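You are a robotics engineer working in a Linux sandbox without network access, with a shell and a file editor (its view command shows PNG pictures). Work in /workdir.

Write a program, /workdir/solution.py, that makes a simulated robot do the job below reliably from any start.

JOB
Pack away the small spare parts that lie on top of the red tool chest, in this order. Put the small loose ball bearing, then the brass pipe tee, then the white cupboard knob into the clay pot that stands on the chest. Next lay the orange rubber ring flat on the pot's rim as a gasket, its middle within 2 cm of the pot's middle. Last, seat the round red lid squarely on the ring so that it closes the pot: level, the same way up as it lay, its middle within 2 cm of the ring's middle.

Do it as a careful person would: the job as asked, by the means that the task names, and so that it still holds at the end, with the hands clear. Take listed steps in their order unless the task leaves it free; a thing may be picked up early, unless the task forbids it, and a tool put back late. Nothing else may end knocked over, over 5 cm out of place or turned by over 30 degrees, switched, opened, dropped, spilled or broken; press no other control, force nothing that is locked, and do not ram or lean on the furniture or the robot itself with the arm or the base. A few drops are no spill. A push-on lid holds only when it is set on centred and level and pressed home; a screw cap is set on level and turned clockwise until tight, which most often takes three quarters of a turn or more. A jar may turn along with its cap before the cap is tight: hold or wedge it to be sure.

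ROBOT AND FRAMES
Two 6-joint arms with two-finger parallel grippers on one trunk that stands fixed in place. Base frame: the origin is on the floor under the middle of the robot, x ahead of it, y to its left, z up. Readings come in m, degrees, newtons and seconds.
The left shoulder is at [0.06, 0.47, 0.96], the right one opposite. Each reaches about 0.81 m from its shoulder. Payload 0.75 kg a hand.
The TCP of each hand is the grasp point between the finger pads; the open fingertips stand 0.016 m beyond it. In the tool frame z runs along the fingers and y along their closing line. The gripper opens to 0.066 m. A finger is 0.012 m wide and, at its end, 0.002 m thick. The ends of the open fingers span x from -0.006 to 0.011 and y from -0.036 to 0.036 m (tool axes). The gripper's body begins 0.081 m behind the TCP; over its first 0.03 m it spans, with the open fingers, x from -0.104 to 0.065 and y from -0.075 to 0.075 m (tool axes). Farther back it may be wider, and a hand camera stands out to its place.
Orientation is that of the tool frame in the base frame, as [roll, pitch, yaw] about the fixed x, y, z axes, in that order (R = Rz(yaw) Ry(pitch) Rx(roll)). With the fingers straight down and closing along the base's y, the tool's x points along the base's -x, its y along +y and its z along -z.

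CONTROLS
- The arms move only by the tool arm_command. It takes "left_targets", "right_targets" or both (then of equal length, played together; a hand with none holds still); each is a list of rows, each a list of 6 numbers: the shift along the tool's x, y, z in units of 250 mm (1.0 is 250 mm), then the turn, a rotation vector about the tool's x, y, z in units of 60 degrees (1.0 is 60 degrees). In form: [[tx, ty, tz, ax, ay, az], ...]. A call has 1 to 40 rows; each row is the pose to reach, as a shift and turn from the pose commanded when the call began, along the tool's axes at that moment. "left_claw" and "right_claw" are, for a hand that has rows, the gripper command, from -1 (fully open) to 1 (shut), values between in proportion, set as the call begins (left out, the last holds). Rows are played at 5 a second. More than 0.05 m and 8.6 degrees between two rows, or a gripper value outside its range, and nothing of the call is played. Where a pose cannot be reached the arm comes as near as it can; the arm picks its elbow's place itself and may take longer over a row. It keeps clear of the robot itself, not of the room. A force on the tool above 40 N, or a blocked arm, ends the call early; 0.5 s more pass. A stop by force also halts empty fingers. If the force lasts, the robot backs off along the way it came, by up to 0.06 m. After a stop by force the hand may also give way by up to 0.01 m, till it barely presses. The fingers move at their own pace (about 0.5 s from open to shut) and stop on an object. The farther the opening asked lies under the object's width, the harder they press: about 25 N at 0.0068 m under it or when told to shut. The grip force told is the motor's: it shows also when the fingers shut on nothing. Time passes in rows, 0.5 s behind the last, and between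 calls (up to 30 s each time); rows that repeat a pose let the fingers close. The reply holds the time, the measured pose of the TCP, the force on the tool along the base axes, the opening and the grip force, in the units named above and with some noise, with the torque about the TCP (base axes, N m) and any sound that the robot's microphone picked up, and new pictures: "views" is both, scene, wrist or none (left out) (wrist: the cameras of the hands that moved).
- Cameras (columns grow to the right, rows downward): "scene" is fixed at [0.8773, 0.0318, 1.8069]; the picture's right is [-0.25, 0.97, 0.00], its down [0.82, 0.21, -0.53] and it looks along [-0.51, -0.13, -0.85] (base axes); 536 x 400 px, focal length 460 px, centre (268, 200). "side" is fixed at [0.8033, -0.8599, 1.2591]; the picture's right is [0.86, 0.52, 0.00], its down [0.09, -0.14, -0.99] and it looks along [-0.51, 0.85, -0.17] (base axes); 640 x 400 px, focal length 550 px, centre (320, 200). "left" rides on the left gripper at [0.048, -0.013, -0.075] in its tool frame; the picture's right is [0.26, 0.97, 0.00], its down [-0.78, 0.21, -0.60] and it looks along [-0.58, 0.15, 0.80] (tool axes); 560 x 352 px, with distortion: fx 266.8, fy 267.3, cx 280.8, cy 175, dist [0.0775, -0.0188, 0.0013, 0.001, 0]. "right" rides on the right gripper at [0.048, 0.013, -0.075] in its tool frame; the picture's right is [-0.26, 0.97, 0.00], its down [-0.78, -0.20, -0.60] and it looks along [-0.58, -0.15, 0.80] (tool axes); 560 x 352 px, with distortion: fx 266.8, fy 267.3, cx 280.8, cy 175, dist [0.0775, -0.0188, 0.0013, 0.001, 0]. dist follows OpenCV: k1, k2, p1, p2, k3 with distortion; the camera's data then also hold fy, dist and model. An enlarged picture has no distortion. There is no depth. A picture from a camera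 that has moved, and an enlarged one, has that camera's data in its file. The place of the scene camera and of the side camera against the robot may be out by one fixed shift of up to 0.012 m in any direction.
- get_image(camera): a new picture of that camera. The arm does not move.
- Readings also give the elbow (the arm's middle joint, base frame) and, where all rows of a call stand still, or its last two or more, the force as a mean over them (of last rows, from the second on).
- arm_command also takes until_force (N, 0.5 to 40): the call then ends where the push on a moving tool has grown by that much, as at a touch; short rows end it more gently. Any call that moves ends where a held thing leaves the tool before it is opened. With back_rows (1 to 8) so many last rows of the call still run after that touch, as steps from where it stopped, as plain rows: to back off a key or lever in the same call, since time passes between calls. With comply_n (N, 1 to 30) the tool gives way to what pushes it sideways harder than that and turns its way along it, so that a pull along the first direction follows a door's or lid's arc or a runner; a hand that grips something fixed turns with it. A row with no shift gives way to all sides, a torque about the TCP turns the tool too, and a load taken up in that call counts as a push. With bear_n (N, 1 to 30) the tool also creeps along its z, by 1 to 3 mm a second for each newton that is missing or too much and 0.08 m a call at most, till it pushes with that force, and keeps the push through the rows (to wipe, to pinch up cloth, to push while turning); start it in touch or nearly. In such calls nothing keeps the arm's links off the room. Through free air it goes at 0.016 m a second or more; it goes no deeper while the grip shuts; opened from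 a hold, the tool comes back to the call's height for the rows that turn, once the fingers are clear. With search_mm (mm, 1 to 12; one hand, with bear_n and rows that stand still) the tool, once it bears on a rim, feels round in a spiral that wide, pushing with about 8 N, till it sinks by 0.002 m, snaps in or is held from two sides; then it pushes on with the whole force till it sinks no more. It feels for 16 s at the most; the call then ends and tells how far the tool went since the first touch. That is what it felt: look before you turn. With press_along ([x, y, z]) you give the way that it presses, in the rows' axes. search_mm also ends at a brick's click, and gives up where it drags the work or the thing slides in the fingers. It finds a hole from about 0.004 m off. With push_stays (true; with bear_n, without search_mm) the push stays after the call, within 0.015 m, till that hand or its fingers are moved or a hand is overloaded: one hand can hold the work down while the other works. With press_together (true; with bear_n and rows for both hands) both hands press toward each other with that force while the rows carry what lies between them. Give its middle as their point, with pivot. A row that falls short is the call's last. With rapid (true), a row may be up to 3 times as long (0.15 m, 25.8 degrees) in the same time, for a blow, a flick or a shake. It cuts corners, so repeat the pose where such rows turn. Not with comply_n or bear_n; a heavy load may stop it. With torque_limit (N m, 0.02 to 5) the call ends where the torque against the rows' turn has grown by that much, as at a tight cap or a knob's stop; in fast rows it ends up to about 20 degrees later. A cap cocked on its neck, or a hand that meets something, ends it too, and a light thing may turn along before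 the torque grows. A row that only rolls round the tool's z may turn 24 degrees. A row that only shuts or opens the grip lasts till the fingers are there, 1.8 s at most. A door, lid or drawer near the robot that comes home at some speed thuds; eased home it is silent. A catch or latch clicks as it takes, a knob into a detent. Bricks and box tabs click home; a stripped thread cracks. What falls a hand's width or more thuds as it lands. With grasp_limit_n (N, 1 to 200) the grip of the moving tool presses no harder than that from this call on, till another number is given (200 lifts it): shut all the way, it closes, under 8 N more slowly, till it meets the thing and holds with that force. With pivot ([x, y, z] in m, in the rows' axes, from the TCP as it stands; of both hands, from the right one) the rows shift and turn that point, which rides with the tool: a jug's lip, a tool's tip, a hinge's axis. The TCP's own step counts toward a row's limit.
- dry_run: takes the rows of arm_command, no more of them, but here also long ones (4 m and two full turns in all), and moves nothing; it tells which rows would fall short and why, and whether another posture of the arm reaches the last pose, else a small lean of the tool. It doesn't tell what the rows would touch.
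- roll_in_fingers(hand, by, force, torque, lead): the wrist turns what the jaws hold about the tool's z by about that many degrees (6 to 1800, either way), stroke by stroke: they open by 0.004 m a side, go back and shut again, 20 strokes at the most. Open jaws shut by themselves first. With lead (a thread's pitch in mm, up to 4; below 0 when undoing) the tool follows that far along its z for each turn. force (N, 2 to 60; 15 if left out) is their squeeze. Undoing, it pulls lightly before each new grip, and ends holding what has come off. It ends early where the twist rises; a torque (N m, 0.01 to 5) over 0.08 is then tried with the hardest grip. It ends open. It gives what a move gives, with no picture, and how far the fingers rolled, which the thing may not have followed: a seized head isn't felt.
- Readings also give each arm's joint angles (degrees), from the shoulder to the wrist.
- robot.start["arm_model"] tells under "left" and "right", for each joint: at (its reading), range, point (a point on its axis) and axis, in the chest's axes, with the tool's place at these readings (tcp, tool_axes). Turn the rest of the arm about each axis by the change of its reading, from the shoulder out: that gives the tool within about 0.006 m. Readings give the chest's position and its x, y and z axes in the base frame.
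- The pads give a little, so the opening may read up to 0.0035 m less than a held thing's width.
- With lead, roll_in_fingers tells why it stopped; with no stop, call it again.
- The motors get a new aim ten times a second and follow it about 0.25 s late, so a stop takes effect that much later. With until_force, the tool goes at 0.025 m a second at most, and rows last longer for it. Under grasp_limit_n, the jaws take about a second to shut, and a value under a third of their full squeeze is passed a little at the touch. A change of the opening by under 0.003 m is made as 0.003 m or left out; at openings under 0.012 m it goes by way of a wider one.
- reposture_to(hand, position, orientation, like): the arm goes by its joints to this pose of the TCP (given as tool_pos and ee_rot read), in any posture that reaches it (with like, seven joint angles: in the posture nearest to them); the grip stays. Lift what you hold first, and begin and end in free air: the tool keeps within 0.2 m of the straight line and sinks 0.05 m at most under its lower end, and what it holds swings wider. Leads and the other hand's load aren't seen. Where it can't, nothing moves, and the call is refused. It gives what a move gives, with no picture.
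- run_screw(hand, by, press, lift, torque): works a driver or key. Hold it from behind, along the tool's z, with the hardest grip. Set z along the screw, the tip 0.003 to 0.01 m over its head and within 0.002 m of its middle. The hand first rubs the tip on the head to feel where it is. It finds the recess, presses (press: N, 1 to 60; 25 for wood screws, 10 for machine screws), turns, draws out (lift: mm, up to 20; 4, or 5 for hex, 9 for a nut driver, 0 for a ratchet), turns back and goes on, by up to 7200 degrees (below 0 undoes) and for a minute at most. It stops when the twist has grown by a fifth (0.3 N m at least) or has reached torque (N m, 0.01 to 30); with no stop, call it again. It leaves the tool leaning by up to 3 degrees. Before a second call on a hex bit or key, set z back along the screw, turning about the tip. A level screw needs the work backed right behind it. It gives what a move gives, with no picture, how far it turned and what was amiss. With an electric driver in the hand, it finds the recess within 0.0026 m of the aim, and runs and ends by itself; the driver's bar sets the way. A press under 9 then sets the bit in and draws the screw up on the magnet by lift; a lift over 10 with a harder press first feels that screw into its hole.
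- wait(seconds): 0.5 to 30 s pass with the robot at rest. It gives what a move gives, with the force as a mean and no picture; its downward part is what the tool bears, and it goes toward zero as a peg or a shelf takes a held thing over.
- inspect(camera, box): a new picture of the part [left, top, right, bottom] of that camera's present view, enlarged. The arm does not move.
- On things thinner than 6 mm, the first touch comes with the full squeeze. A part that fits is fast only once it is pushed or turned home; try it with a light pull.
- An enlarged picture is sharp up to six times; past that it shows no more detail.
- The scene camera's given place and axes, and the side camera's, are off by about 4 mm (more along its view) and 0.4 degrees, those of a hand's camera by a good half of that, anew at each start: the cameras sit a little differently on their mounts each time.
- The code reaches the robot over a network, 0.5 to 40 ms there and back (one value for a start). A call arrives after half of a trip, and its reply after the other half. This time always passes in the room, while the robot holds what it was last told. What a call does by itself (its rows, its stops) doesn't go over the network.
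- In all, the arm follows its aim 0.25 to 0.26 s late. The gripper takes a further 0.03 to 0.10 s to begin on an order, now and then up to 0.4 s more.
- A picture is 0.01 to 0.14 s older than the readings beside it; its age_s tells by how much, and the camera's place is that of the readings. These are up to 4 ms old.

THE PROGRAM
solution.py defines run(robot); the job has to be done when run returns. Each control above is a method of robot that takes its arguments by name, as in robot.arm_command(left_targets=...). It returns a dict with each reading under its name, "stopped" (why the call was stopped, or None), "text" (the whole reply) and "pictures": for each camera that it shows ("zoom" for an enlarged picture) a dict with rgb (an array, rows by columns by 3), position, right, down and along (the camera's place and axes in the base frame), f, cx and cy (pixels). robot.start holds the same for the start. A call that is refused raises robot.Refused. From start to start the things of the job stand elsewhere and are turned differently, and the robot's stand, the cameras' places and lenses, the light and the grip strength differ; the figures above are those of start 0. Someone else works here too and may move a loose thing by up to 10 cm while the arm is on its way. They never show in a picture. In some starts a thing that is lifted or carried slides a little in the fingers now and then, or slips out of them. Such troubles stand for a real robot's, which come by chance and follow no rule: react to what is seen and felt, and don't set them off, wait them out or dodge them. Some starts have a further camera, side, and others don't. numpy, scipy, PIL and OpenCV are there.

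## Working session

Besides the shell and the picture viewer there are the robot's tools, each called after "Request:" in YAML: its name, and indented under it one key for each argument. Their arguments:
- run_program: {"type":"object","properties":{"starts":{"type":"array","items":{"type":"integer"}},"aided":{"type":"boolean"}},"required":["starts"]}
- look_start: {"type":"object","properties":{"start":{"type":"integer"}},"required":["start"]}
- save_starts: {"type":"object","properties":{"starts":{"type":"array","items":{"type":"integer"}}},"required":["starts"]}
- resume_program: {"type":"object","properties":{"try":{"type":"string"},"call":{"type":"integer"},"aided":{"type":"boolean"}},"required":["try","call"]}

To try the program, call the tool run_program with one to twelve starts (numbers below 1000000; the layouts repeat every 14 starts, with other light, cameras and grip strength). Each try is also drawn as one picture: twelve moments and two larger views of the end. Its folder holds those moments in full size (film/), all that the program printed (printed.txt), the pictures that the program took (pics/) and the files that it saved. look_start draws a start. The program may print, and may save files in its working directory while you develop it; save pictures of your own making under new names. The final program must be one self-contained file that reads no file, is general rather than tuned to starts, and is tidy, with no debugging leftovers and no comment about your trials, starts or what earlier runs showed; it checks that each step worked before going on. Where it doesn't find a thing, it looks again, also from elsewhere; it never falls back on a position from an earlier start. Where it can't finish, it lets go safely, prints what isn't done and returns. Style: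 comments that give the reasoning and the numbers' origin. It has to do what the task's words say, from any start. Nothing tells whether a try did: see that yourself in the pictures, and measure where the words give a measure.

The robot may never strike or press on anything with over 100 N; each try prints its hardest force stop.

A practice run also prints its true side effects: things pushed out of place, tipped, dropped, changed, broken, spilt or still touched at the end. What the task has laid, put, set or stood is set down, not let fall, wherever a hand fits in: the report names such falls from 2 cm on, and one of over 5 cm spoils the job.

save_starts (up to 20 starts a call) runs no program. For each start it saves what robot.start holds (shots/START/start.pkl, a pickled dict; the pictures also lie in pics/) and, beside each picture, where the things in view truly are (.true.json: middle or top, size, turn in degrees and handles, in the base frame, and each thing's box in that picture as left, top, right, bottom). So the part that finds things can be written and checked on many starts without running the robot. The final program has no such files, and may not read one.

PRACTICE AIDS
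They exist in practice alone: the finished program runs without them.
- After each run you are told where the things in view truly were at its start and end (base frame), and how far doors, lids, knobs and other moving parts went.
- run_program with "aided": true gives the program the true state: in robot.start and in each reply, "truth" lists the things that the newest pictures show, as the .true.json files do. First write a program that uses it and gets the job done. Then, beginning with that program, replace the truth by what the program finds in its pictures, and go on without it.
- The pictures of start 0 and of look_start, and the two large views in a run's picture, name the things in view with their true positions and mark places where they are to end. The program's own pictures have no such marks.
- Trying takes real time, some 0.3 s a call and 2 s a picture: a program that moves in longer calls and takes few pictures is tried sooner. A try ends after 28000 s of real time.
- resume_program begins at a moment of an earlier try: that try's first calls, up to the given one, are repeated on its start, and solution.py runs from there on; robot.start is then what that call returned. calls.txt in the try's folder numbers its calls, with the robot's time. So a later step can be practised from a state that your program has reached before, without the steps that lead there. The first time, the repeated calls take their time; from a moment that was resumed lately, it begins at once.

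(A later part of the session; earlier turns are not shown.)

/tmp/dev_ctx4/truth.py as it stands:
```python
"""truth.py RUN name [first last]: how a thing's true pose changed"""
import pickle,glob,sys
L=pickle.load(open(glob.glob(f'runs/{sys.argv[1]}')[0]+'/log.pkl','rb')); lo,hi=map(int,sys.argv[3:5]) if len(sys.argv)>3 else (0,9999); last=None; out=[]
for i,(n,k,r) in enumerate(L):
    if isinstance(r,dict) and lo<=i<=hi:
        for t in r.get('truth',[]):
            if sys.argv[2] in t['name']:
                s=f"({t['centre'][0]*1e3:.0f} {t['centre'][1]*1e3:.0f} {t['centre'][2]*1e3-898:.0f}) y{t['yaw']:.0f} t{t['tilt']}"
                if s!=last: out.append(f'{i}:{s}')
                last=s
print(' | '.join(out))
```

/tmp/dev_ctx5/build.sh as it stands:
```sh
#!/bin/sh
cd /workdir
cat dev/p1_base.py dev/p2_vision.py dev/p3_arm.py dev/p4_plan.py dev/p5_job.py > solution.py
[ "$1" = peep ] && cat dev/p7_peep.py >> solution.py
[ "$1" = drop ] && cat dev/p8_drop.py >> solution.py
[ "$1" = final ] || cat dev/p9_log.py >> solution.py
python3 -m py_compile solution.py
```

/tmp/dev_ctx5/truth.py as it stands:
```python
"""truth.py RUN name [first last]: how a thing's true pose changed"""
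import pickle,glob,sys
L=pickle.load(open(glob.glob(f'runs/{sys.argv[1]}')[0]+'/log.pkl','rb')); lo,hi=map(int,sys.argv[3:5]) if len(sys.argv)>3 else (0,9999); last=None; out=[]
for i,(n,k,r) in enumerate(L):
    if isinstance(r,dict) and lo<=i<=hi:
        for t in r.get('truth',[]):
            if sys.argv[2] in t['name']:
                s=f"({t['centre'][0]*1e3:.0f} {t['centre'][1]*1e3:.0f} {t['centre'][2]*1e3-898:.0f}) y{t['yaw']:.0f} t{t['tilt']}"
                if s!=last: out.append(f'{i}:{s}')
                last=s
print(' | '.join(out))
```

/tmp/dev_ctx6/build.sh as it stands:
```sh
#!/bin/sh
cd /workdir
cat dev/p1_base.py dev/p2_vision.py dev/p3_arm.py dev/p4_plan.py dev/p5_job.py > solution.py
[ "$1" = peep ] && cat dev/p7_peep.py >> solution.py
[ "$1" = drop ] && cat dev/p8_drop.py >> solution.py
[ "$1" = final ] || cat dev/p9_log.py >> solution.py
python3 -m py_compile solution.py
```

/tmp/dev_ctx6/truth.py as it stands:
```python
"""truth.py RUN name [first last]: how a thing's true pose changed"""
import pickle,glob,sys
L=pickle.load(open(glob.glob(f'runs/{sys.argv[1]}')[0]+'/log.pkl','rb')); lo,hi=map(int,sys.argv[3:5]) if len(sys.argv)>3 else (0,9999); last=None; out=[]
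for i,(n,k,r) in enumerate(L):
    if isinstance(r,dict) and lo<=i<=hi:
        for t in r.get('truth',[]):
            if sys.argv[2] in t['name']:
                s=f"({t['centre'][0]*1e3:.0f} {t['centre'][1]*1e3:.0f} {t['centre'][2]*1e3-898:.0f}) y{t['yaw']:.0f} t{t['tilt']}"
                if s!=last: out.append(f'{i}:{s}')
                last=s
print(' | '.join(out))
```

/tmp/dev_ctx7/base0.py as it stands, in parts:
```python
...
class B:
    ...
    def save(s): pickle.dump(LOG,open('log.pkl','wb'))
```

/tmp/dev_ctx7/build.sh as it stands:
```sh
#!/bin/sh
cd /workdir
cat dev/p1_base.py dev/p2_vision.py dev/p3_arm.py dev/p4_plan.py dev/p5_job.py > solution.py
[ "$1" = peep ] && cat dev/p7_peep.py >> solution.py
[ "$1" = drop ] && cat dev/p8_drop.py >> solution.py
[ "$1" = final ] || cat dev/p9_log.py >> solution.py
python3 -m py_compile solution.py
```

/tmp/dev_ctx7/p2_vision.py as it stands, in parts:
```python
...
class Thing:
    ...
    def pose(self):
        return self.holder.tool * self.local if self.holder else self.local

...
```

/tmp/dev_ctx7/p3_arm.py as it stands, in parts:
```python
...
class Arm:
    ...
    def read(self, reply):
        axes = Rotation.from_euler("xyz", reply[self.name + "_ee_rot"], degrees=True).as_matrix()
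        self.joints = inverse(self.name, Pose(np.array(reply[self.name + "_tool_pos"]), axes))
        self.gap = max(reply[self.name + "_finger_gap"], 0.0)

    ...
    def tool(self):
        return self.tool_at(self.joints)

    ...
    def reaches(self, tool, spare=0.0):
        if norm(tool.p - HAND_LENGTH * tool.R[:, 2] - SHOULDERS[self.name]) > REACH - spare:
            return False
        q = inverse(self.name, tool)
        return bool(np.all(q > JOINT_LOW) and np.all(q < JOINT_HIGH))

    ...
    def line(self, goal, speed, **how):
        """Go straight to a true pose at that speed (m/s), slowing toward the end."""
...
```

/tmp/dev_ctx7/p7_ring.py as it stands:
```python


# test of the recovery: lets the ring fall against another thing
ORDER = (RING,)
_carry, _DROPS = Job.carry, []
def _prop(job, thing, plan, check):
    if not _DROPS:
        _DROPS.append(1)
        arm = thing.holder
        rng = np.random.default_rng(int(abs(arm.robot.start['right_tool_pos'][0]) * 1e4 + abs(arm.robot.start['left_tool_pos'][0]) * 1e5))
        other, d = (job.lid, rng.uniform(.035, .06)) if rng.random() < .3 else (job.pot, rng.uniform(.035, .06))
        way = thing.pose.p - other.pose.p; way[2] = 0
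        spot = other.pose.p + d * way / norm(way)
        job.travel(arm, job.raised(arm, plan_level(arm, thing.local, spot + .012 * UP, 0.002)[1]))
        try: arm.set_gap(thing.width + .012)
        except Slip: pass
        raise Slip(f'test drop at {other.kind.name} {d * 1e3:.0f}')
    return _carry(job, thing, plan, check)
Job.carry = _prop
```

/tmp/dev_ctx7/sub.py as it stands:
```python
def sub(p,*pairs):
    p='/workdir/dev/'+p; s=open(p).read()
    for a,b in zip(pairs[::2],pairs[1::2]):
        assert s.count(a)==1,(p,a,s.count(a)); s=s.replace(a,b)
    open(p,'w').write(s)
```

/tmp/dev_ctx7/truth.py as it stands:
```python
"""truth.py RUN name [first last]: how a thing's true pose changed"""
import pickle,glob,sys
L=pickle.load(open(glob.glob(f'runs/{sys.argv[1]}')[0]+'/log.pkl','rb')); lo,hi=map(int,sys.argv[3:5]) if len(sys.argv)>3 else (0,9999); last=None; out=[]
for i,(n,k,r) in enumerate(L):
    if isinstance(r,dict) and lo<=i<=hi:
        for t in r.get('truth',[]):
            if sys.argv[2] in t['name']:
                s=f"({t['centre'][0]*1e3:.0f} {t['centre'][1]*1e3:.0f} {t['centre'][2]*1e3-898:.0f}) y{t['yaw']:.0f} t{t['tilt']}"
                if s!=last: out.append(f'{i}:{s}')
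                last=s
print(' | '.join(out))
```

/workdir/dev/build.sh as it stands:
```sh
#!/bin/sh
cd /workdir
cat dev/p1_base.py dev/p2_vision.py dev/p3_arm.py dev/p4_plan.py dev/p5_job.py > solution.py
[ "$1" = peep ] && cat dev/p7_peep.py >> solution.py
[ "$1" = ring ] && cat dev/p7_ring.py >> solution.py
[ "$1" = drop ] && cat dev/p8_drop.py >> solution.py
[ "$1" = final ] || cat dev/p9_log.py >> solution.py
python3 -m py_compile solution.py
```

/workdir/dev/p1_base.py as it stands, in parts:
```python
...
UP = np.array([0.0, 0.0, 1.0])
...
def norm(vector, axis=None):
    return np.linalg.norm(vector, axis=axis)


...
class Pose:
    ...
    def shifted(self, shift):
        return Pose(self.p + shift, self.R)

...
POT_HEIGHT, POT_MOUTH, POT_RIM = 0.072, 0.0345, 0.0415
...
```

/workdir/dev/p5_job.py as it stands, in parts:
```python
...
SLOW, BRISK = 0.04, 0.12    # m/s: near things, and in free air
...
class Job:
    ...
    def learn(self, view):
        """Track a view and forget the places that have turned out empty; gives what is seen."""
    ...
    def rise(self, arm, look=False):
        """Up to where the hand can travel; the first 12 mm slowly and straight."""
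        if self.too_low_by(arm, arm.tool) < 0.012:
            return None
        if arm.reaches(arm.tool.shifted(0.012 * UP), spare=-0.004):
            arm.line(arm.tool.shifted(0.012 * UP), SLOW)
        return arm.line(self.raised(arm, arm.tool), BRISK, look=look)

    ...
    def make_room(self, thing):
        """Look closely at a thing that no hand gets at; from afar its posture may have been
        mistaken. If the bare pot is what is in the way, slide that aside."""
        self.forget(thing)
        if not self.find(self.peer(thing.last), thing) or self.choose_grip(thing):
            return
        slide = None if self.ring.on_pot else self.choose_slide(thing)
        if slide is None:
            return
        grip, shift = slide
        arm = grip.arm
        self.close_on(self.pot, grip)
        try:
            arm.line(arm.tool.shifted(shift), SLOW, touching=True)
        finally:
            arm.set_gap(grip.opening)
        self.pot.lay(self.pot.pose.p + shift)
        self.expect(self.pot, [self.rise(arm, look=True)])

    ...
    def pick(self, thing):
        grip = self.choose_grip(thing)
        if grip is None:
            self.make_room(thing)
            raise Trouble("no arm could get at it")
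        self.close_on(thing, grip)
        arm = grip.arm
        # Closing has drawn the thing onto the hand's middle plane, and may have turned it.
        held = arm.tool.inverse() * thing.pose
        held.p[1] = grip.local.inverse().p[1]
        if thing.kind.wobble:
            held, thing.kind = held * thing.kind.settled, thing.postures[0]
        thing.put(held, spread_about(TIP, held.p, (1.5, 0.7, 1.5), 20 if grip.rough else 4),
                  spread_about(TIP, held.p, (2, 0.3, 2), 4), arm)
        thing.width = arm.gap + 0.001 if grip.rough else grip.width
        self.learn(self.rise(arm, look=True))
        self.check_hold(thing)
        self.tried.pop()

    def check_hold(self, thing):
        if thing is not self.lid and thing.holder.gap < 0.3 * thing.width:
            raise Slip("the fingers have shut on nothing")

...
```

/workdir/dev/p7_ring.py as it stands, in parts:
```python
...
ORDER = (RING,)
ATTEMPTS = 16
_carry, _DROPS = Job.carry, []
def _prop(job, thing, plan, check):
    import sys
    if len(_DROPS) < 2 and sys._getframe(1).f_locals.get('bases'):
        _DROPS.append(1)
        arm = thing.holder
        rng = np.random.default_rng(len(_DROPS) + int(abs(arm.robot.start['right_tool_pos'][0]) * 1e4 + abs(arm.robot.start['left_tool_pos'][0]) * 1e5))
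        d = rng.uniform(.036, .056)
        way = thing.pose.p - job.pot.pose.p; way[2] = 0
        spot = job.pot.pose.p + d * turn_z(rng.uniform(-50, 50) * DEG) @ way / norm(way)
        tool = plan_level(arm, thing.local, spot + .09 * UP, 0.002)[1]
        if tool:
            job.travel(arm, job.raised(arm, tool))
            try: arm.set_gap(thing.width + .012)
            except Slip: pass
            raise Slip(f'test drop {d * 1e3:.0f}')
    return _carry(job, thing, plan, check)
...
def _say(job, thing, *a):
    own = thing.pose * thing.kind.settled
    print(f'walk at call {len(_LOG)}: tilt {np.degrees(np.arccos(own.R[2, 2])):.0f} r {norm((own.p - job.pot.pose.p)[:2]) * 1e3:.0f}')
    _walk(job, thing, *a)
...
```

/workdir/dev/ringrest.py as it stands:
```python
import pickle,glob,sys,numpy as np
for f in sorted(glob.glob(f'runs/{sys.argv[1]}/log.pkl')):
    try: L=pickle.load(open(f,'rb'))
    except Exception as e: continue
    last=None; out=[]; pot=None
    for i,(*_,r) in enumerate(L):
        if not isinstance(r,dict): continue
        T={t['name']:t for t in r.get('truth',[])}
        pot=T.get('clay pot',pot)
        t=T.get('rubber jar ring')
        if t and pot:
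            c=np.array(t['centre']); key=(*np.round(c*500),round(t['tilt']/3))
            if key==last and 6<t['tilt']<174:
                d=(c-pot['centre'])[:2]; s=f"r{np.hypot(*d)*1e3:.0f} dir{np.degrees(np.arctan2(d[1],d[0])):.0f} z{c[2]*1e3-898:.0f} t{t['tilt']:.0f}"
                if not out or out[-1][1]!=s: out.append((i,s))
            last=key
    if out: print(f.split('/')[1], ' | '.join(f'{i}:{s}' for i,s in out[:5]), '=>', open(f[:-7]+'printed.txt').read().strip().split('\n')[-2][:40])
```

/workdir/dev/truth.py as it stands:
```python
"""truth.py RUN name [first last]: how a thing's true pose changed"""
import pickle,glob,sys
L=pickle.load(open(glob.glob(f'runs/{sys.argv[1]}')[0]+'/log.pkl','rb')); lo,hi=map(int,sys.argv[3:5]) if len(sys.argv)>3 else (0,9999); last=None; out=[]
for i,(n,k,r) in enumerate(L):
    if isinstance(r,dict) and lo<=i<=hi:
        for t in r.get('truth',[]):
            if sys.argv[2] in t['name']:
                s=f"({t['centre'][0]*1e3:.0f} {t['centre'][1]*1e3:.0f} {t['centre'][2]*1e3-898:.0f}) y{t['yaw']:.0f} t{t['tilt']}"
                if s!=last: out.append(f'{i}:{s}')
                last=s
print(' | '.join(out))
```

View /tmp/a.png

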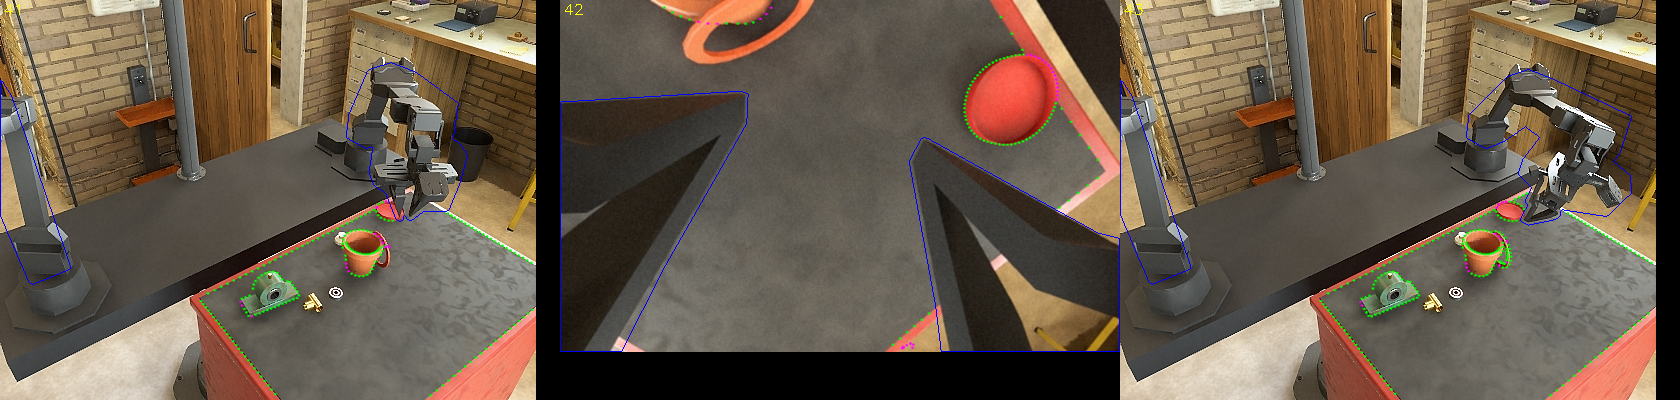

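```bash
cd /workdir && python3 - <<'E'
import sys,re; sys.path.insert(0,'dev')
from sub import sub
sub('p5_job.py','''        arm = grip.arm
        # Closing has drawn''','''        arm, beside_pot = grip.arm, self.pot.rest is not None and not thing.on_pot
        # Closing has drawn''')
sub('p5_job.py','''        self.learn(self.rise(arm, look=True))
        self.check_hold(thing)
        self.tried.pop()
''','''        if beside_pot:
            self.draw_out(thing)
        self.learn(self.rise(arm, look=True))
        self.check_hold(thing)
        self.tried.pop()

    def draw_out(self, thing):
        """Lifted straight from under the pot's rim, a held thing would push the pot along."""
        arm = thing.holder
        nearest = min((arm.tool(thing.load) - self.pot.pose.p) * [1, 1, 0], key=norm)
        short = POT_RIM + 0.003 - norm(nearest)
        goal = arm.tool.shifted(short * nearest / norm(nearest) + 0.012 * UP)
        if short > 0.003 and arm.reaches(goal):
            arm.line(goal, SLOW)
''')
sub('p7_ring.py','len(_DROPS) < 2','len(_DROPS) < 4')
sub('p7_ring.py','rng.uniform(.036, .056)','rng.uniform(.051, .064)')
sub('p7_ring.py','ATTEMPTS = 16','ATTEMPTS = 24')
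sub('p7_ring.py','len(_LOG)','len(globals().get("_LOG", []))')
E
dev/build.sh ring; python3 - <<'E'
from PIL import Image, ImageDraw
import glob
print(open('/workdir/runs/021_start218/calls.txt').read().replace('\n',';').replace(' s ',' ').replace('arm_command','a')[-1100:])
fs=sorted(glob.glob('/workdir/runs/021_start218/pics/*.png'))
print([f.split('/')[-1][:-4] for f in fs][-50:])
E
```

```text
 a;57 127.3 a;58 129.2 a;59 130.8 a;60 132.1 a;61 133.8 a;62 135.3 a;63 137.4 a;64 138.7 a;65 140.1 a;66 141.8 a;67 143.1 a;68 144.7 a;69 152.4 a;70 152.6 inspect;71 152.8 get_image;72 160.4 a;73 165.8 a;74 168.0 a;75 169.8 a;76 171.4 a;77 173.0 a;78 174.5 a;79 175.9 a;80 177.2 a;81 180.5 a;82 180.7 inspect;83 181.9 a;84 182.1 inspect;85 183.6 a;86 184.7 a;87 185.9 a;88 187.2 a;89 187.8 inspect;90 189.5 a;91 190.8 a;92 192.2 a;93 193.9 a;94 194.5 get_image;95 194.7 inspect;96 202.8 a;97 211.6 a;98 213.3 a;99 213.4 inspect;100 213.6 get_image;101 233.6 inspect;102 237.6 inspect;103 240.6 inspect;104 262.2 inspect;105 278.8 get_image;106 296.9 inspect;107 300.6 inspect;108 308.4 a;109 308.6 get_image;110 308.8 inspect;111 310.3 a;112 317.9 a;113 323.5 a;114 325.9 a;115 327.8 a;116 329.5 a;117 330.8 a;118 332.4 a;119 333.7 a;120 334.9 a;121 339.0 a;122 339.2 inspect;123 340.7 a;124 341.9 a;125 343.4 a;126 344.1 inspect;127 345.6 a;128 346.3 inspect;129 347.6 a;130 348.9 a;131 349.6 inspect;132 351.3 a;133 352.7 a;134 354.0 a;135 355.8 a;136 356.0 get_image;137 356.2 inspect;138 364.5 a;
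['067_right', '073_right', '074_right', '076_right', '077_right', '089_right', '091_zoom', '092_scene', '094_left', '096_left', '097_left', '103_left', '104_left', '105_zoom', '106_left', '107_zoom', '112_left', '113_zoom', '117_left', '118_scene', '119_zoom', '120_left', '124_zoom', '125_scene', '126_zoom', '128_zoom', '129_zoom', '130_zoom', '132_scene', '133_zoom', '135_zoom', '136_right', '137_scene', '138_zoom', '139_right', '141_left', '142_left', '144_left', '149_left', '150_left', '151_zoom', '154_left', '156_zoom', '157_left', '158_zoom', '160_left', '161_zoom', '165_left', '166_scene', '167_zoom']
```

Request:
run_program:
  starts: [308,309,310,311,312,313]
  aided: true

```text
start 308: the program ran to its end; ended at 189 s after 93 calls; force stops 0; side effects: none; picture: runs/023_start308/film.png
truly, at the start (base frame, m): ball bearing middle [0.389, -0.045, 0.903], turned 64.0 degrees; clay pot middle [0.487, 0.092, 0.934], turned -60.0 degrees; pipe tee middle [0.454, -0.007, 0.907], turned -172.0 degrees; cupboard knob middle [0.314, 0.015, 0.91], turned 145.0 degrees; rubber jar ring middle [0.588, 0.208, 0.899], turned 11.0 degrees; spare jar lid middle [0.331, 0.094, 0.903], turned 25.0 degrees; bearing block middle [0.417, -0.17, 0.935], turned -98.0 degrees; tool chest spanners drawer middle [0.453, 0.07, 0.817], slid to 0.0 (shut 0.0, open 0.304)
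truly, at the end (base frame, m): ball bearing middle [0.389, -0.045, 0.903], turned 64.0 degrees; clay pot middle [0.494, 0.105, 0.934], turned -52.0 degrees; pipe tee middle [0.454, -0.007, 0.907], turned -172.0 degrees; cupboard knob middle [0.314, 0.015, 0.91], turned 145.0 degrees; rubber jar ring middle [0.496, 0.106, 0.971], turned 110.0 degrees; spare jar lid middle [0.331, 0.094, 0.903], turned 25.0 degrees
truly, parts that move: tool chest spanners drawer slides from 0 (shut) to 304 (open) mm: 0 at the start, 0 to 0 on the way, 0 at the end
rubber ring: test drop 61
walk at call 22: tilt 77 r 49
rubber ring: test drop 54
rubber ring: test drop 53
rubber ring: test drop 51
The three parts are in the pot, and ring and lid close it.
calls 94 real 371 cpu 38

start 309: the program ran to its end; ended at 149 s after 90 calls; force stops 0; side effects: none; picture: runs/023_start309/film.png
truly, at the start (base frame, m): ball bearing middle [0.365, -0.046, 0.903], turned 14.0 degrees; clay pot middle [0.535, 0.045, 0.934], turned -26.0 degrees; pipe tee middle [0.541, -0.047, 0.907], turned -142.0 degrees; cupboard knob middle [0.369, 0.006, 0.91], turned -5.0 degrees; rubber jar ring middle [0.628, 0.202, 0.899], turned -37.0 degrees; spare jar lid middle [0.383, 0.162, 0.903], turned -146.0 degrees; bearing block middle [0.538, -0.22, 0.935], turned -98.0 degrees; tool chest spanners drawer middle [0.503, 0.02, 0.817], slid to 0.0 (shut 0.0, open 0.304)
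truly, at the end (base frame, m): ball bearing middle [0.365, -0.046, 0.903], turned 14.0 degrees; clay pot middle [0.535, 0.045, 0.934], turned -25.0 degrees; pipe tee middle [0.541, -0.047, 0.907], turned -142.0 degrees; cupboard knob middle [0.369, 0.006, 0.91], turned -5.0 degrees; rubber jar ring middle [0.535, 0.046, 0.971], turned -98.0 degrees; spare jar lid middle [0.383, 0.162, 0.903], turned -146.0 degrees
truly, parts that move: tool chest spanners drawer slides from 0 (shut) to 304 (open) mm: 0 at the start, 0 to 0 on the way, 0 at the end
rubber ring: test drop 57
rubber ring: test drop 59
rubber ring: test drop 62
rubber ring: test drop 62
The three parts are in the pot, and ring and lid close it.
calls 91 real 288 cpu 15

start 310: the program ran to its end; ended at 257 s after 107 calls; force stops 0; side effects: none; picture: runs/023_start310/film.png
truly, at the start (base frame, m): ball bearing middle [0.441, -0.097, 0.903], turned -115.0 degrees; clay pot middle [0.499, 0.043, 0.934], turned -176.0 degrees; pipe tee middle [0.491, -0.124, 0.907], turned -87.0 degrees; cupboard knob middle [0.459, -0.04, 0.91], turned 139.0 degrees; rubber jar ring middle [0.414, 0.162, 0.899], turned -1.0 degrees; spare jar lid middle [0.468, 0.271, 0.903], turned 7.0 degrees; bearing block middle [0.45, -0.22, 0.935], turned -98.0 degrees; tool chest spanners drawer middle [0.453, 0.02, 0.817], slid to 0.0 (shut 0.0, open 0.304)
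truly, at the end (base frame, m): ball bearing middle [0.441, -0.097, 0.903], turned -115.0 degrees; clay pot middle [0.499, 0.043, 0.934], turned -176.0 degrees; pipe tee middle [0.491, -0.124, 0.907], turned -87.0 degrees; cupboard knob middle [0.459, -0.04, 0.91], turned 139.0 degrees; rubber jar ring middle [0.5, 0.043, 0.971], turned 35.0 degrees; spare jar lid middle [0.468, 0.271, 0.903], turned 7.0 degrees
truly, parts that move: tool chest spanners drawer slides from 0 (shut) to 304 (open) mm: 0 at the start, 0 to 0 on the way, 0 at the end
rubber ring: test drop 53
rubber ring: test drop 61
rubber ring: test drop 61
walk at call 51: tilt 90 r 41
rubber ring: test drop 56
walk at call 75: tilt 95 r 65
The three parts are in the pot, and ring and lid close it.
calls 108 real 569 cpu 99

start 311: the program ran to its end; ended at 215 s after 97 calls; force stops 0; side effects: none; picture: runs/023_start311/film.png
truly, at the start (base frame, m): ball bearing middle [0.358, -0.133, 0.903], turned 122.0 degrees; clay pot middle [0.495, 0.047, 0.934], turned 49.0 degrees; pipe tee middle [0.475, -0.044, 0.907], turned 140.0 degrees; cupboard knob middle [0.374, 0.018, 0.91], turned -157.0 degrees; rubber jar ring middle [0.534, 0.238, 0.899], turned 6.0 degrees; spare jar lid middle [0.328, 0.256, 0.903], turned 172.0 degrees; bearing block middle [0.463, -0.22, 0.935], turned -98.0 degrees; tool chest spanners drawer middle [0.453, 0.02, 0.817], slid to 0.0 (shut 0.0, open 0.304)
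truly, at the end (base frame, m): ball bearing middle [0.358, -0.133, 0.903], turned 122.0 degrees; clay pot middle [0.495, 0.048, 0.934], turned 50.0 degrees; pipe tee middle [0.475, -0.044, 0.907], turned 140.0 degrees; cupboard knob middle [0.374, 0.018, 0.91], turned -157.0 degrees; rubber jar ring middle [0.496, 0.047, 0.971], turned -89.0 degrees; spare jar lid middle [0.328, 0.256, 0.903], turned 172.0 degrees
truly, parts that move: tool chest spanners drawer slides from 0 (shut) to 304 (open) mm: 0 at the start, 0 to 0 on the way, 0 at the end
rubber ring: test drop 52
rubber ring: test drop 62
walk at call 35: tilt 89 r 42
rubber ring: test drop 51
rubber ring: test drop 58
rubber ring: it lies otherwise than the grip was planned for
The three parts are in the pot, and ring and lid close it.
calls 98 real 440 cpu 55

start 312: the program ran to its end; ended at 168 s after 99 calls; force stops 0; side effects: none; picture: runs/023_start312/film.png
truly, at the start (base frame, m): ball bearing middle [0.319, -0.038, 0.903], turned 69.0 degrees; clay pot middle [0.504, 0.082, 0.934], turned 92.0 degrees; pipe tee middle [0.472, -0.01, 0.907], turned 96.0 degrees; cupboard knob middle [0.383, -0.033, 0.91], turned 54.0 degrees; rubber jar ring middle [0.639, 0.214, 0.899], turned 55.0 degrees; spare jar lid middle [0.464, 0.366, 0.903], turned 167.0 degrees; tool chest spanners drawer middle [0.453, 0.12, 0.817], slid to 0.0 (shut 0.0, open 0.304)
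truly, at the end (base frame, m): ball bearing middle [0.319, -0.038, 0.903], turned 69.0 degrees; clay pot middle [0.504, 0.082, 0.934], turned 92.0 degrees; pipe tee middle [0.472, -0.01, 0.907], turned 96.0 degrees; cupboard knob middle [0.383, -0.033, 0.91], turned 54.0 degrees; rubber jar ring middle [0.505, 0.082, 0.971], turned 81.0 degrees; spare jar lid middle [0.464, 0.366, 0.903], turned 167.0 degrees
truly, parts that move: tool chest spanners drawer slides from 0 (shut) to 304 (open) mm: 0 at the start, 0 to 0 on the way, 0 at the end
rubber ring: test drop 58
walk at call 23: tilt 88 r 62
rubber ring: test drop 52
rubber ring: test drop 64
rubber ring: test drop 63
The three parts are in the pot, and ring and lid close it.
calls 100 real 331 cpu 26

start 313: the program ran to its end; ended at 185 s after 100 calls; force stops 0; side effects: none; picture: runs/023_start313/film.png
truly, at the start (base frame, m): ball bearing middle [0.334, -0.124, 0.903], turned 2.0 degrees; clay pot middle [0.483, 0.048, 0.934], turned 61.0 degrees; pipe tee middle [0.446, -0.069, 0.907], turned -36.0 degrees; cupboard knob middle [0.384, 0.046, 0.91], turned -116.0 degrees; rubber jar ring middle [0.502, 0.192, 0.899], turned -123.0 degrees; spare jar lid middle [0.383, 0.193, 0.903], turned 50.0 degrees; bearing block middle [0.355, -0.22, 0.935], turned -98.0 degrees; tool chest spanners drawer middle [0.453, 0.02, 0.817], slid to 0.0 (shut 0.0, open 0.304)
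truly, at the end (base frame, m): ball bearing middle [0.334, -0.124, 0.903], turned 2.0 degrees; clay pot middle [0.483, 0.048, 0.934], turned 61.0 degrees; pipe tee middle [0.446, -0.069, 0.907], turned -36.0 degrees; cupboard knob middle [0.387, 0.047, 0.91], turned -105.0 degrees; rubber jar ring middle [0.483, 0.047, 0.971], turned -28.0 degrees; spare jar lid middle [0.383, 0.193, 0.903], turned 50.0 degrees
truly, parts that move: tool chest spanners drawer slides from 0 (shut) to 304 (open) mm: 0 at the start, 0 to 0 on the way, 0 at the end
rubber ring: test drop 62
rubber ring: test drop 57
rubber ring: test drop 61
rubber ring: test drop 56
walk at call 69: tilt 75 r 50
The three parts are in the pot, and ring and lid close it.
calls 101 real 380 cpu 45
```

```bash
cd /workdir; python3 dev/ringrest.py '023*' | cut -c1-200; python3 dev/truth.py 023_start308 pot; python3 dev/truth.py 023_start308 "jar ring" 14 94 | cut -c1-1500; echo; python3 dev/truth.py 023_start310 "jar ring" 44 84; echo; python3 dev/truth.py 023_start311 "jar ring" 28 42;  echo; python3 dev/truth.py 023_start312 "jar ring" 16 32; echo; python3 dev/truth.py 023_start313 "jar ring" 62 76
```

```text
023_start308 19:r49 dir76 z39 t75 => The three parts are in the pot, and ring
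023_start310 47:r39 dir66 z41 t90 | 70:r64 dir85 z41 t91 => The three parts are in the pot, and ring
023_start311 32:r41 dir118 z41 t90 | 71:r55 dir-162 z39 t110 => The three parts are in the pot, and ring
023_start312 20:r62 dir62 z41 t92 => The three parts are in the pot, and ring
023_start313 66:r52 dir-146 z40 t105 => The three parts are in the pot, and ring
0:(487 92 36) y-60 t0 | 25:(494 105 36) y-52 t0
14:(592 204 2) y4 t0 | 15:(590 205 8) y4 t1 | 16:(590 205 30) y4 t1 | 17:(503 149 97) y-11 t1 | 18:(499 140 39) y-15 t75 | 25:(504 159 39) y-15 t103 | 35:(512 185 2) y-13 t180 | 36:(511 188 10) y-13 t179 | 37:(512 187 93) y-13 t179 | 38:(487 155 95) y-16 t180 | 39:(459 193 1) y92 t0 | 50:(465 188 2) y81 t0 | 51:(464 187 13) y81 t0 | 52:(464 187 92) y80 t0 | 53:(500 156 96) y79 t0 | 63:(501 204 2) y-78 t180 | 64:(496 209 9) y-87 t179 | 65:(496 209 92) y-87 t179 | 66:(484 151 97) y-94 t180 | 67:(468 210 1) y121 t0 | 76:(465 204 2) y121 t0 | 77:(464 203 11) y121 t0 | 78:(464 203 89) y121 t0 | 79:(500 105 96) y110 t0 | 81:(495 104 83) y110 t1 | 83:(495 104 79) y109 t1 | 84:(496 106 74) y110 t1 | 86:(496 106 73) y110 t0

44:(494 128 95) y-9 t0 | 45:(527 96 95) y-6 t0 | 46:(515 79 41) y-29 t90 | 64:(537 107 2) y-61 t179 | 65:(542 116 10) y-61 t179 | 66:(543 116 21) y-61 t179 | 67:(542 117 92) y-60 t179 | 68:(500 99 99) y-73 t179 | 69:(505 107 41) y-14 t91 | 79:(509 121 39) y13 t73 | 80:(516 149 1) y45 t0

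28:(447 138 13) y79 t180 | 29:(446 139 87) y79 t180 | 30:(465 102 95) y85 t179 | 31:(476 83 41) y23 t90 | 38:(471 93 39) y-2 t74 | 39:(459 121 1) y-36 t0

16:(640 209 12) y57 t1 | 17:(639 210 29) y57 t1 | 18:(530 129 95) y44 t0 | 19:(533 137 41) y-35 t92 | 20:(533 137 41) y-34 t92 | 27:(539 145 40) y-77 t106 | 28:(555 167 1) y-110 t180

62:(398 53 11) y-81 t180 | 63:(397 53 95) y-81 t180 | 64:(439 20 95) y-77 t179 | 65:(440 19 40) y-62 t105 | 72:(427 1 39) y-48 t76 | 73:(400 -16 1) y-27 t0
```

```bash
cd /workdir && python3 - <<'E'
from PIL import Image, ImageDraw
fs=['112_left','117_left','119_zoom','120_left','124_zoom','136_right','138_zoom','139_right','151_zoom']
W,H=480,320
sh=Image.new('RGB',(W*3,H*3))
for i,f in enumerate(fs):
    im=Image.open(f'runs/021_start218/pics/{f}.png').convert('RGB'); im.thumbnail((W,H)); ImageDraw.Draw(im).text((4,4),f,fill=(255,255,0)); sh.paste(im,((i%3)*W,(i//3)*H))
sh.save('/tmp/m.png')
E
```

```text
(no output)
```

View /tmp/m.png

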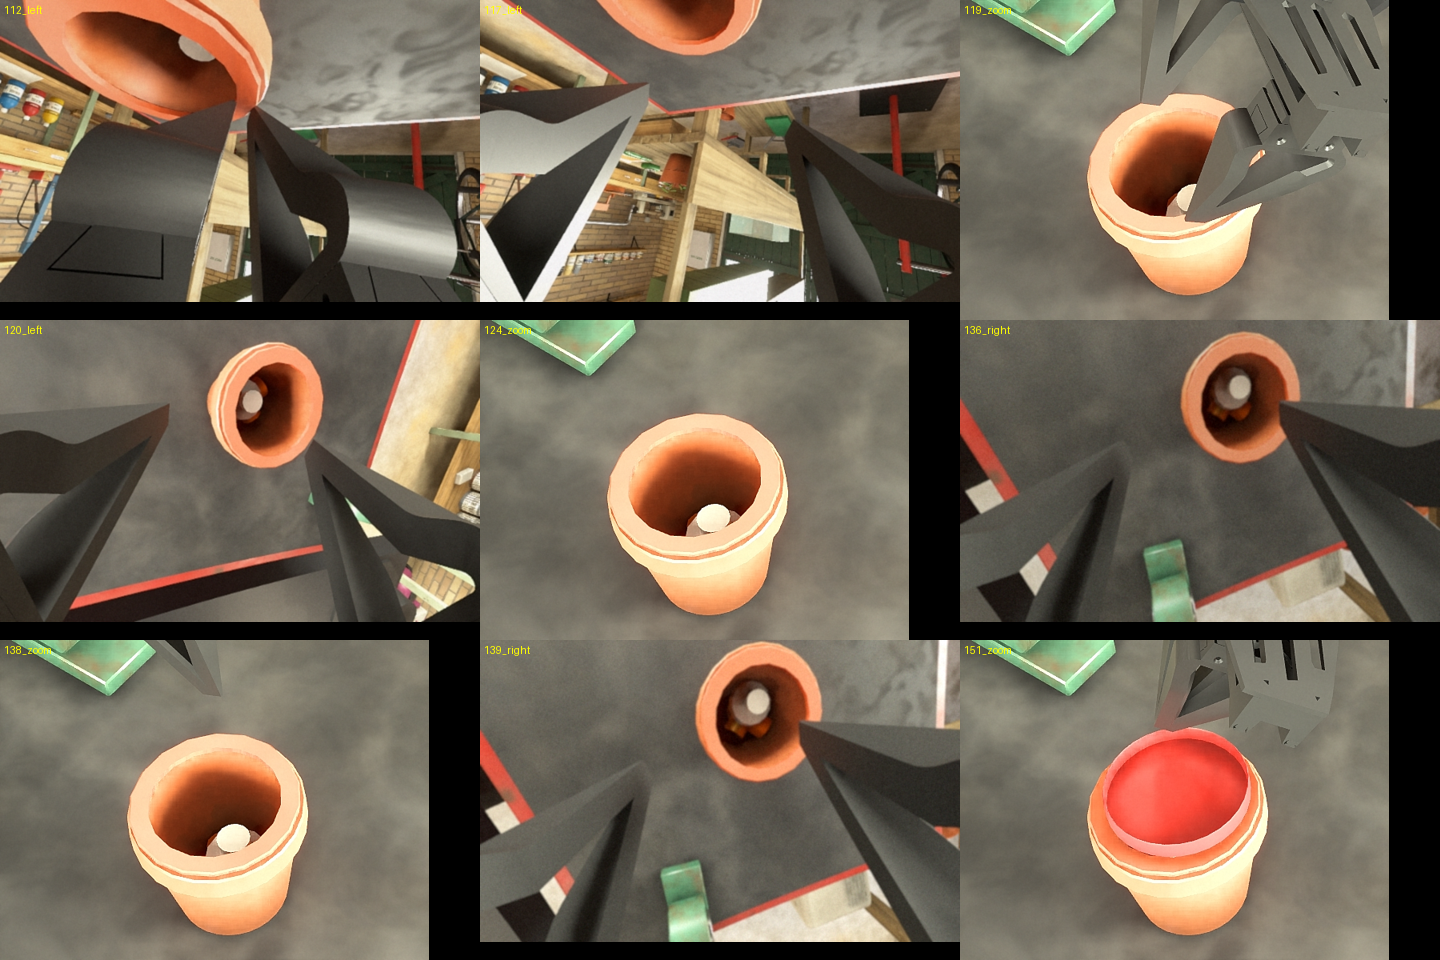

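```bash
cd /workdir && python3 dev/replay.py 023_start308 22 28 2>&1 | cut -c1-200 | tail -22; for a in "023_start310 52 57" "023_start311 36 40" "023_start313 70 74" "023_start312 24 29"; do python3 dev/replay.py $a 2>&1 | grep -E "rows" | cut -c1-120; echo; done; dev/build.sh
```

```text
rubber ring: test drop 61
walk at call 0: tilt 77 r 49
22 left 9 rows tip (483.8 106.5 123.1) tilt 12 gap 66.0 F [-24.2, 20.3, -12.4] None(-12.8 -14.4) 
  22 view left pot+0.93 ?+0.75 
23 left 7 rows tip (489.7 105.9 95.7) tilt 12 gap 17.7 F [17.2, -15.8, 7.7] None(-11.2 -16.5) 
  23 view left pot+0.92 ?+0.72 
24 left 6 rows tip (498.7 106.4 74.4) tilt 12 gap 17.7 F [4.6, -4.2, 8.0] pot(19.5 35.8) 
25 left 7 rows tip (505.0 137.7 70.0) tilt 12 gap 17.7 F [25.3, -19.3, 5.8] pot(25.7 67.1) 
26 left 16 rows tip (519.8 197.8 6.8) tilt 12 gap 17.7 F [21.2, -12.8, 1.3] pot(40.5 127.2) 
27 left 4 rows tip (517.4 199.6 15.6) tilt 11 gap 17.7 F [-1.4, 0.7, -9.2] pot(38.2 129.0) 
28 left 8 rows tip (516.7 199.8 119.8) tilt 12 gap 17.7 F [-19.9, 11.6, -10.7] pot(37.4 129.3) 
52 left 7 rows tip (508.4 81.7 94.5) tilt 20 gap 17.7 F [1.8, -3.0, 6.4] None(-5.3 -2.3) 
53 left 6 rows tip (512.1 82.6 75.4) tilt 20 gap 17.7 F [2.0, -2.6, 5.8] pot(16.2 42.9) 
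54 left 5 rows tip (519.8 95.9 72.0) tilt 20 gap 17.7 F [22.1, -20.2, 4.8] pot(23.9 56.2) 
55 left 16 rows tip (549.0 147.8 8.5) tilt 20 gap 17.7 F [1.6, -1.3, 4.8] pot(53.1 108.2) 
56 left 4 rows tip (547.6 148.4 15.4) tilt 20 gap 17.7 F [0.9, -0.6, -8.0] pot(51.7 108.7) 
57 left 8 rows tip (549.3 149.4 123.9) tilt 20 gap 17.7 F [-20.8, 13.8, -9.1] pot(53.4 109.7) 

36 left 8 rows tip (469.3 83.9 93.0) tilt 16 gap 17.9 F [-18.2, 19.8, -8.1] None(-6.9 -2.5) 
37 left 6 rows tip (476.2 86.3 74.5) tilt 16 gap 17.9 F [-3.7, 2.9, 3.3] pot(-20.4 38.3) 
38 left 4 rows tip (471.0 96.7 71.6) tilt 16 gap 17.9 F [21.1, -24.7, 6.8] pot(-25.6 48.7) 
39 left 16 rows tip (443.6 153.5 7.4) tilt 16 gap 17.9 F [14.6, -16.0, 0.2] pot(-52.9 105.4) 
40 left 4 rows tip (441.4 155.3 17.4) tilt 15 gap 17.9 F [-0.6, -0.5, -8.2] pot(-55.2 107.3) 

70 left 6 rows tip (445.4 31.5 95.8) tilt 20 gap 18.5 F [-1.0, 1.4, 3.4] None(1.4 13.5) 
71 left 6 rows tip (450.3 21.4 76.2) tilt 20 gap 18.5 F [-16.2, 17.6, -5.6] pot(-32.8 -24.8) 
72 left 8 rows tip (422.2 3.3 72.2) tilt 19 gap 18.5 F [19.6, -23.2, 5.7] knob(37.5 -41.7) 
73 left 16 rows tip (370.5 -30.8 11.8) tilt 20 gap 18.5 F [2.8, -3.1, 7.3] knob(-14.3 -75.8) 
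74 left 4 rows tip (369.2 -29.9 19.6) tilt 19 gap 18.5 F [0.0, 0.1, -8.3] knob(-15.6 -74.9) 

24 left 7 rows tip (522.0 132.2 93.8) tilt 16 gap 18.2 F [-7.9, 3.9, 1.1] None(-3.9 0.9) 
25 left 6 rows tip (530.2 131.5 77.3) tilt 16 gap 18.2 F [-1.6, 0.7, 4.0] pot(33.6 56.9) 
26 left 3 rows tip (530.2 131.0 72.9) tilt 16 gap 18.2 F [6.0, -3.8, 7.1] pot(33.6 56.5) 
27 left 4 rows tip (534.6 140.5 70.5) tilt 16 gap 18.2 F [26.3, -18.1, 6.6] pot(37.9 65.9) 
28 left 16 rows tip (562.9 196.0 11.4) tilt 16 gap 18.2 F [2.9, -1.0, 6.9] pot(66.3 121.4) 
29 left 4 rows tip (562.2 196.2 20.5) tilt 15 gap 18.2 F [-2.5, 0.6, -8.6] pot(65.6 121.6) 
```

Request:
run_program:
  starts: [218,223]
  aided: true

```text
start 218: the program ran to its end; ended at 302 s after 136 calls; force stops 4, the hardest at 40 N; side effects: none; picture: runs/024_start218/film.png
truly, at the start (base frame, m): ball bearing middle [0.313, -0.078, 0.903], turned -159.0 degrees; clay pot middle [0.494, -0.033, 0.934], turned 2.0 degrees; pipe tee middle [0.368, -0.026, 0.907], turned -160.0 degrees; cupboard knob middle [0.331, 0.074, 0.91], turned -94.0 degrees; rubber jar ring middle [0.511, 0.176, 0.899], turned 64.0 degrees; spare jar lid middle [0.393, 0.219, 0.903], turned 140.0 degrees; bearing block middle [0.39, -0.212, 0.935], turned -98.0 degrees; tool chest spanners drawer middle [0.453, 0.07, 0.817], slid to 0.0 (shut 0.0, open 0.304)
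truly, at the end (base frame, m): ball bearing middle [0.495, -0.029, 0.909], turned -178.0 degrees; clay pot middle [0.494, -0.034, 0.934], turned 3.0 degrees; pipe tee middle [0.499, -0.034, 0.923], turned -134.0 degrees; cupboard knob middle [0.498, -0.024, 0.944], turned -112.0 degrees; rubber jar ring middle [0.494, -0.034, 0.971], turned 50.0 degrees; spare jar lid middle [0.496, -0.035, 0.978], turned 122.0 degrees
truly, parts that move: tool chest spanners drawer slides from 0 (shut) to 304 (open) mm: 0 at the start, 0 to 0 on the way, 0 at the end; tool chest sockets drawer slides from 0 (shut) to 304 (open) mm: 0 at the start, 0 to 0 on the way, 0 at the end; tool chest drivers drawer slides from 0 (shut) to 304 (open) mm: 0 at the start, 0 to 0 on the way, 0 at the end; tool chest pliers drawer slides from 0 (shut) to 304 (open) mm: 0 at the start, 0 to 0 on the way, 0 at the end; tool chest clamps drawer slides from 0 (shut) to 304 (open) mm: 0 at the start, 0 to 0 on the way, 0 at the end
rubber ring: it has slipped out of the fingers
rubber ring: it has slipped out of the fingers
The three parts are in the pot, and ring and lid close it.
calls 137 real 535 cpu 56

start 223: the program ran to its end; ended at 220 s after 114 calls; force stops 0; side effects: none; picture: runs/024_start223/film.png
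truly, at the start (base frame, m): ball bearing middle [0.458, -0.024, 0.903], turned 13.0 degrees; clay pot middle [0.427, 0.072, 0.934], turned 9.0 degrees; pipe tee middle [0.452, -0.082, 0.907], turned 169.0 degrees; cupboard knob middle [0.344, 0.098, 0.91], turned -123.0 degrees; rubber jar ring middle [0.484, 0.331, 0.899], turned 34.0 degrees; spare jar lid middle [0.332, 0.274, 0.903], turned -15.0 degrees; tool chest spanners drawer middle [0.453, 0.07, 0.817], slid to 0.0 (shut 0.0, open 0.304); bearing block middle [0.39, -0.139, 0.935], turned -98.0 degrees
truly, at the end (base frame, m): ball bearing middle [0.432, 0.079, 0.909], turned 8.0 degrees; clay pot middle [0.427, 0.072, 0.934], turned 9.0 degrees; pipe tee middle [0.426, 0.074, 0.923], turned 128.0 degrees; cupboard knob middle [0.433, 0.063, 0.944], turned -140.0 degrees; rubber jar ring middle [0.428, 0.072, 0.971], turned -27.0 degrees; spare jar lid middle [0.427, 0.074, 0.978], turned 17.0 degrees
truly, parts that move: tool chest spanners drawer slides from 0 (shut) to 304 (open) mm: 0 at the start, 0 to 0 on the way, 0 at the end; tool chest sockets drawer slides from 0 (shut) to 304 (open) mm: 0 at the start, 0 to 0 on the way, 0 at the end
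The three parts are in the pot, and ring and lid close it.
calls 115 real 385 cpu 22
```

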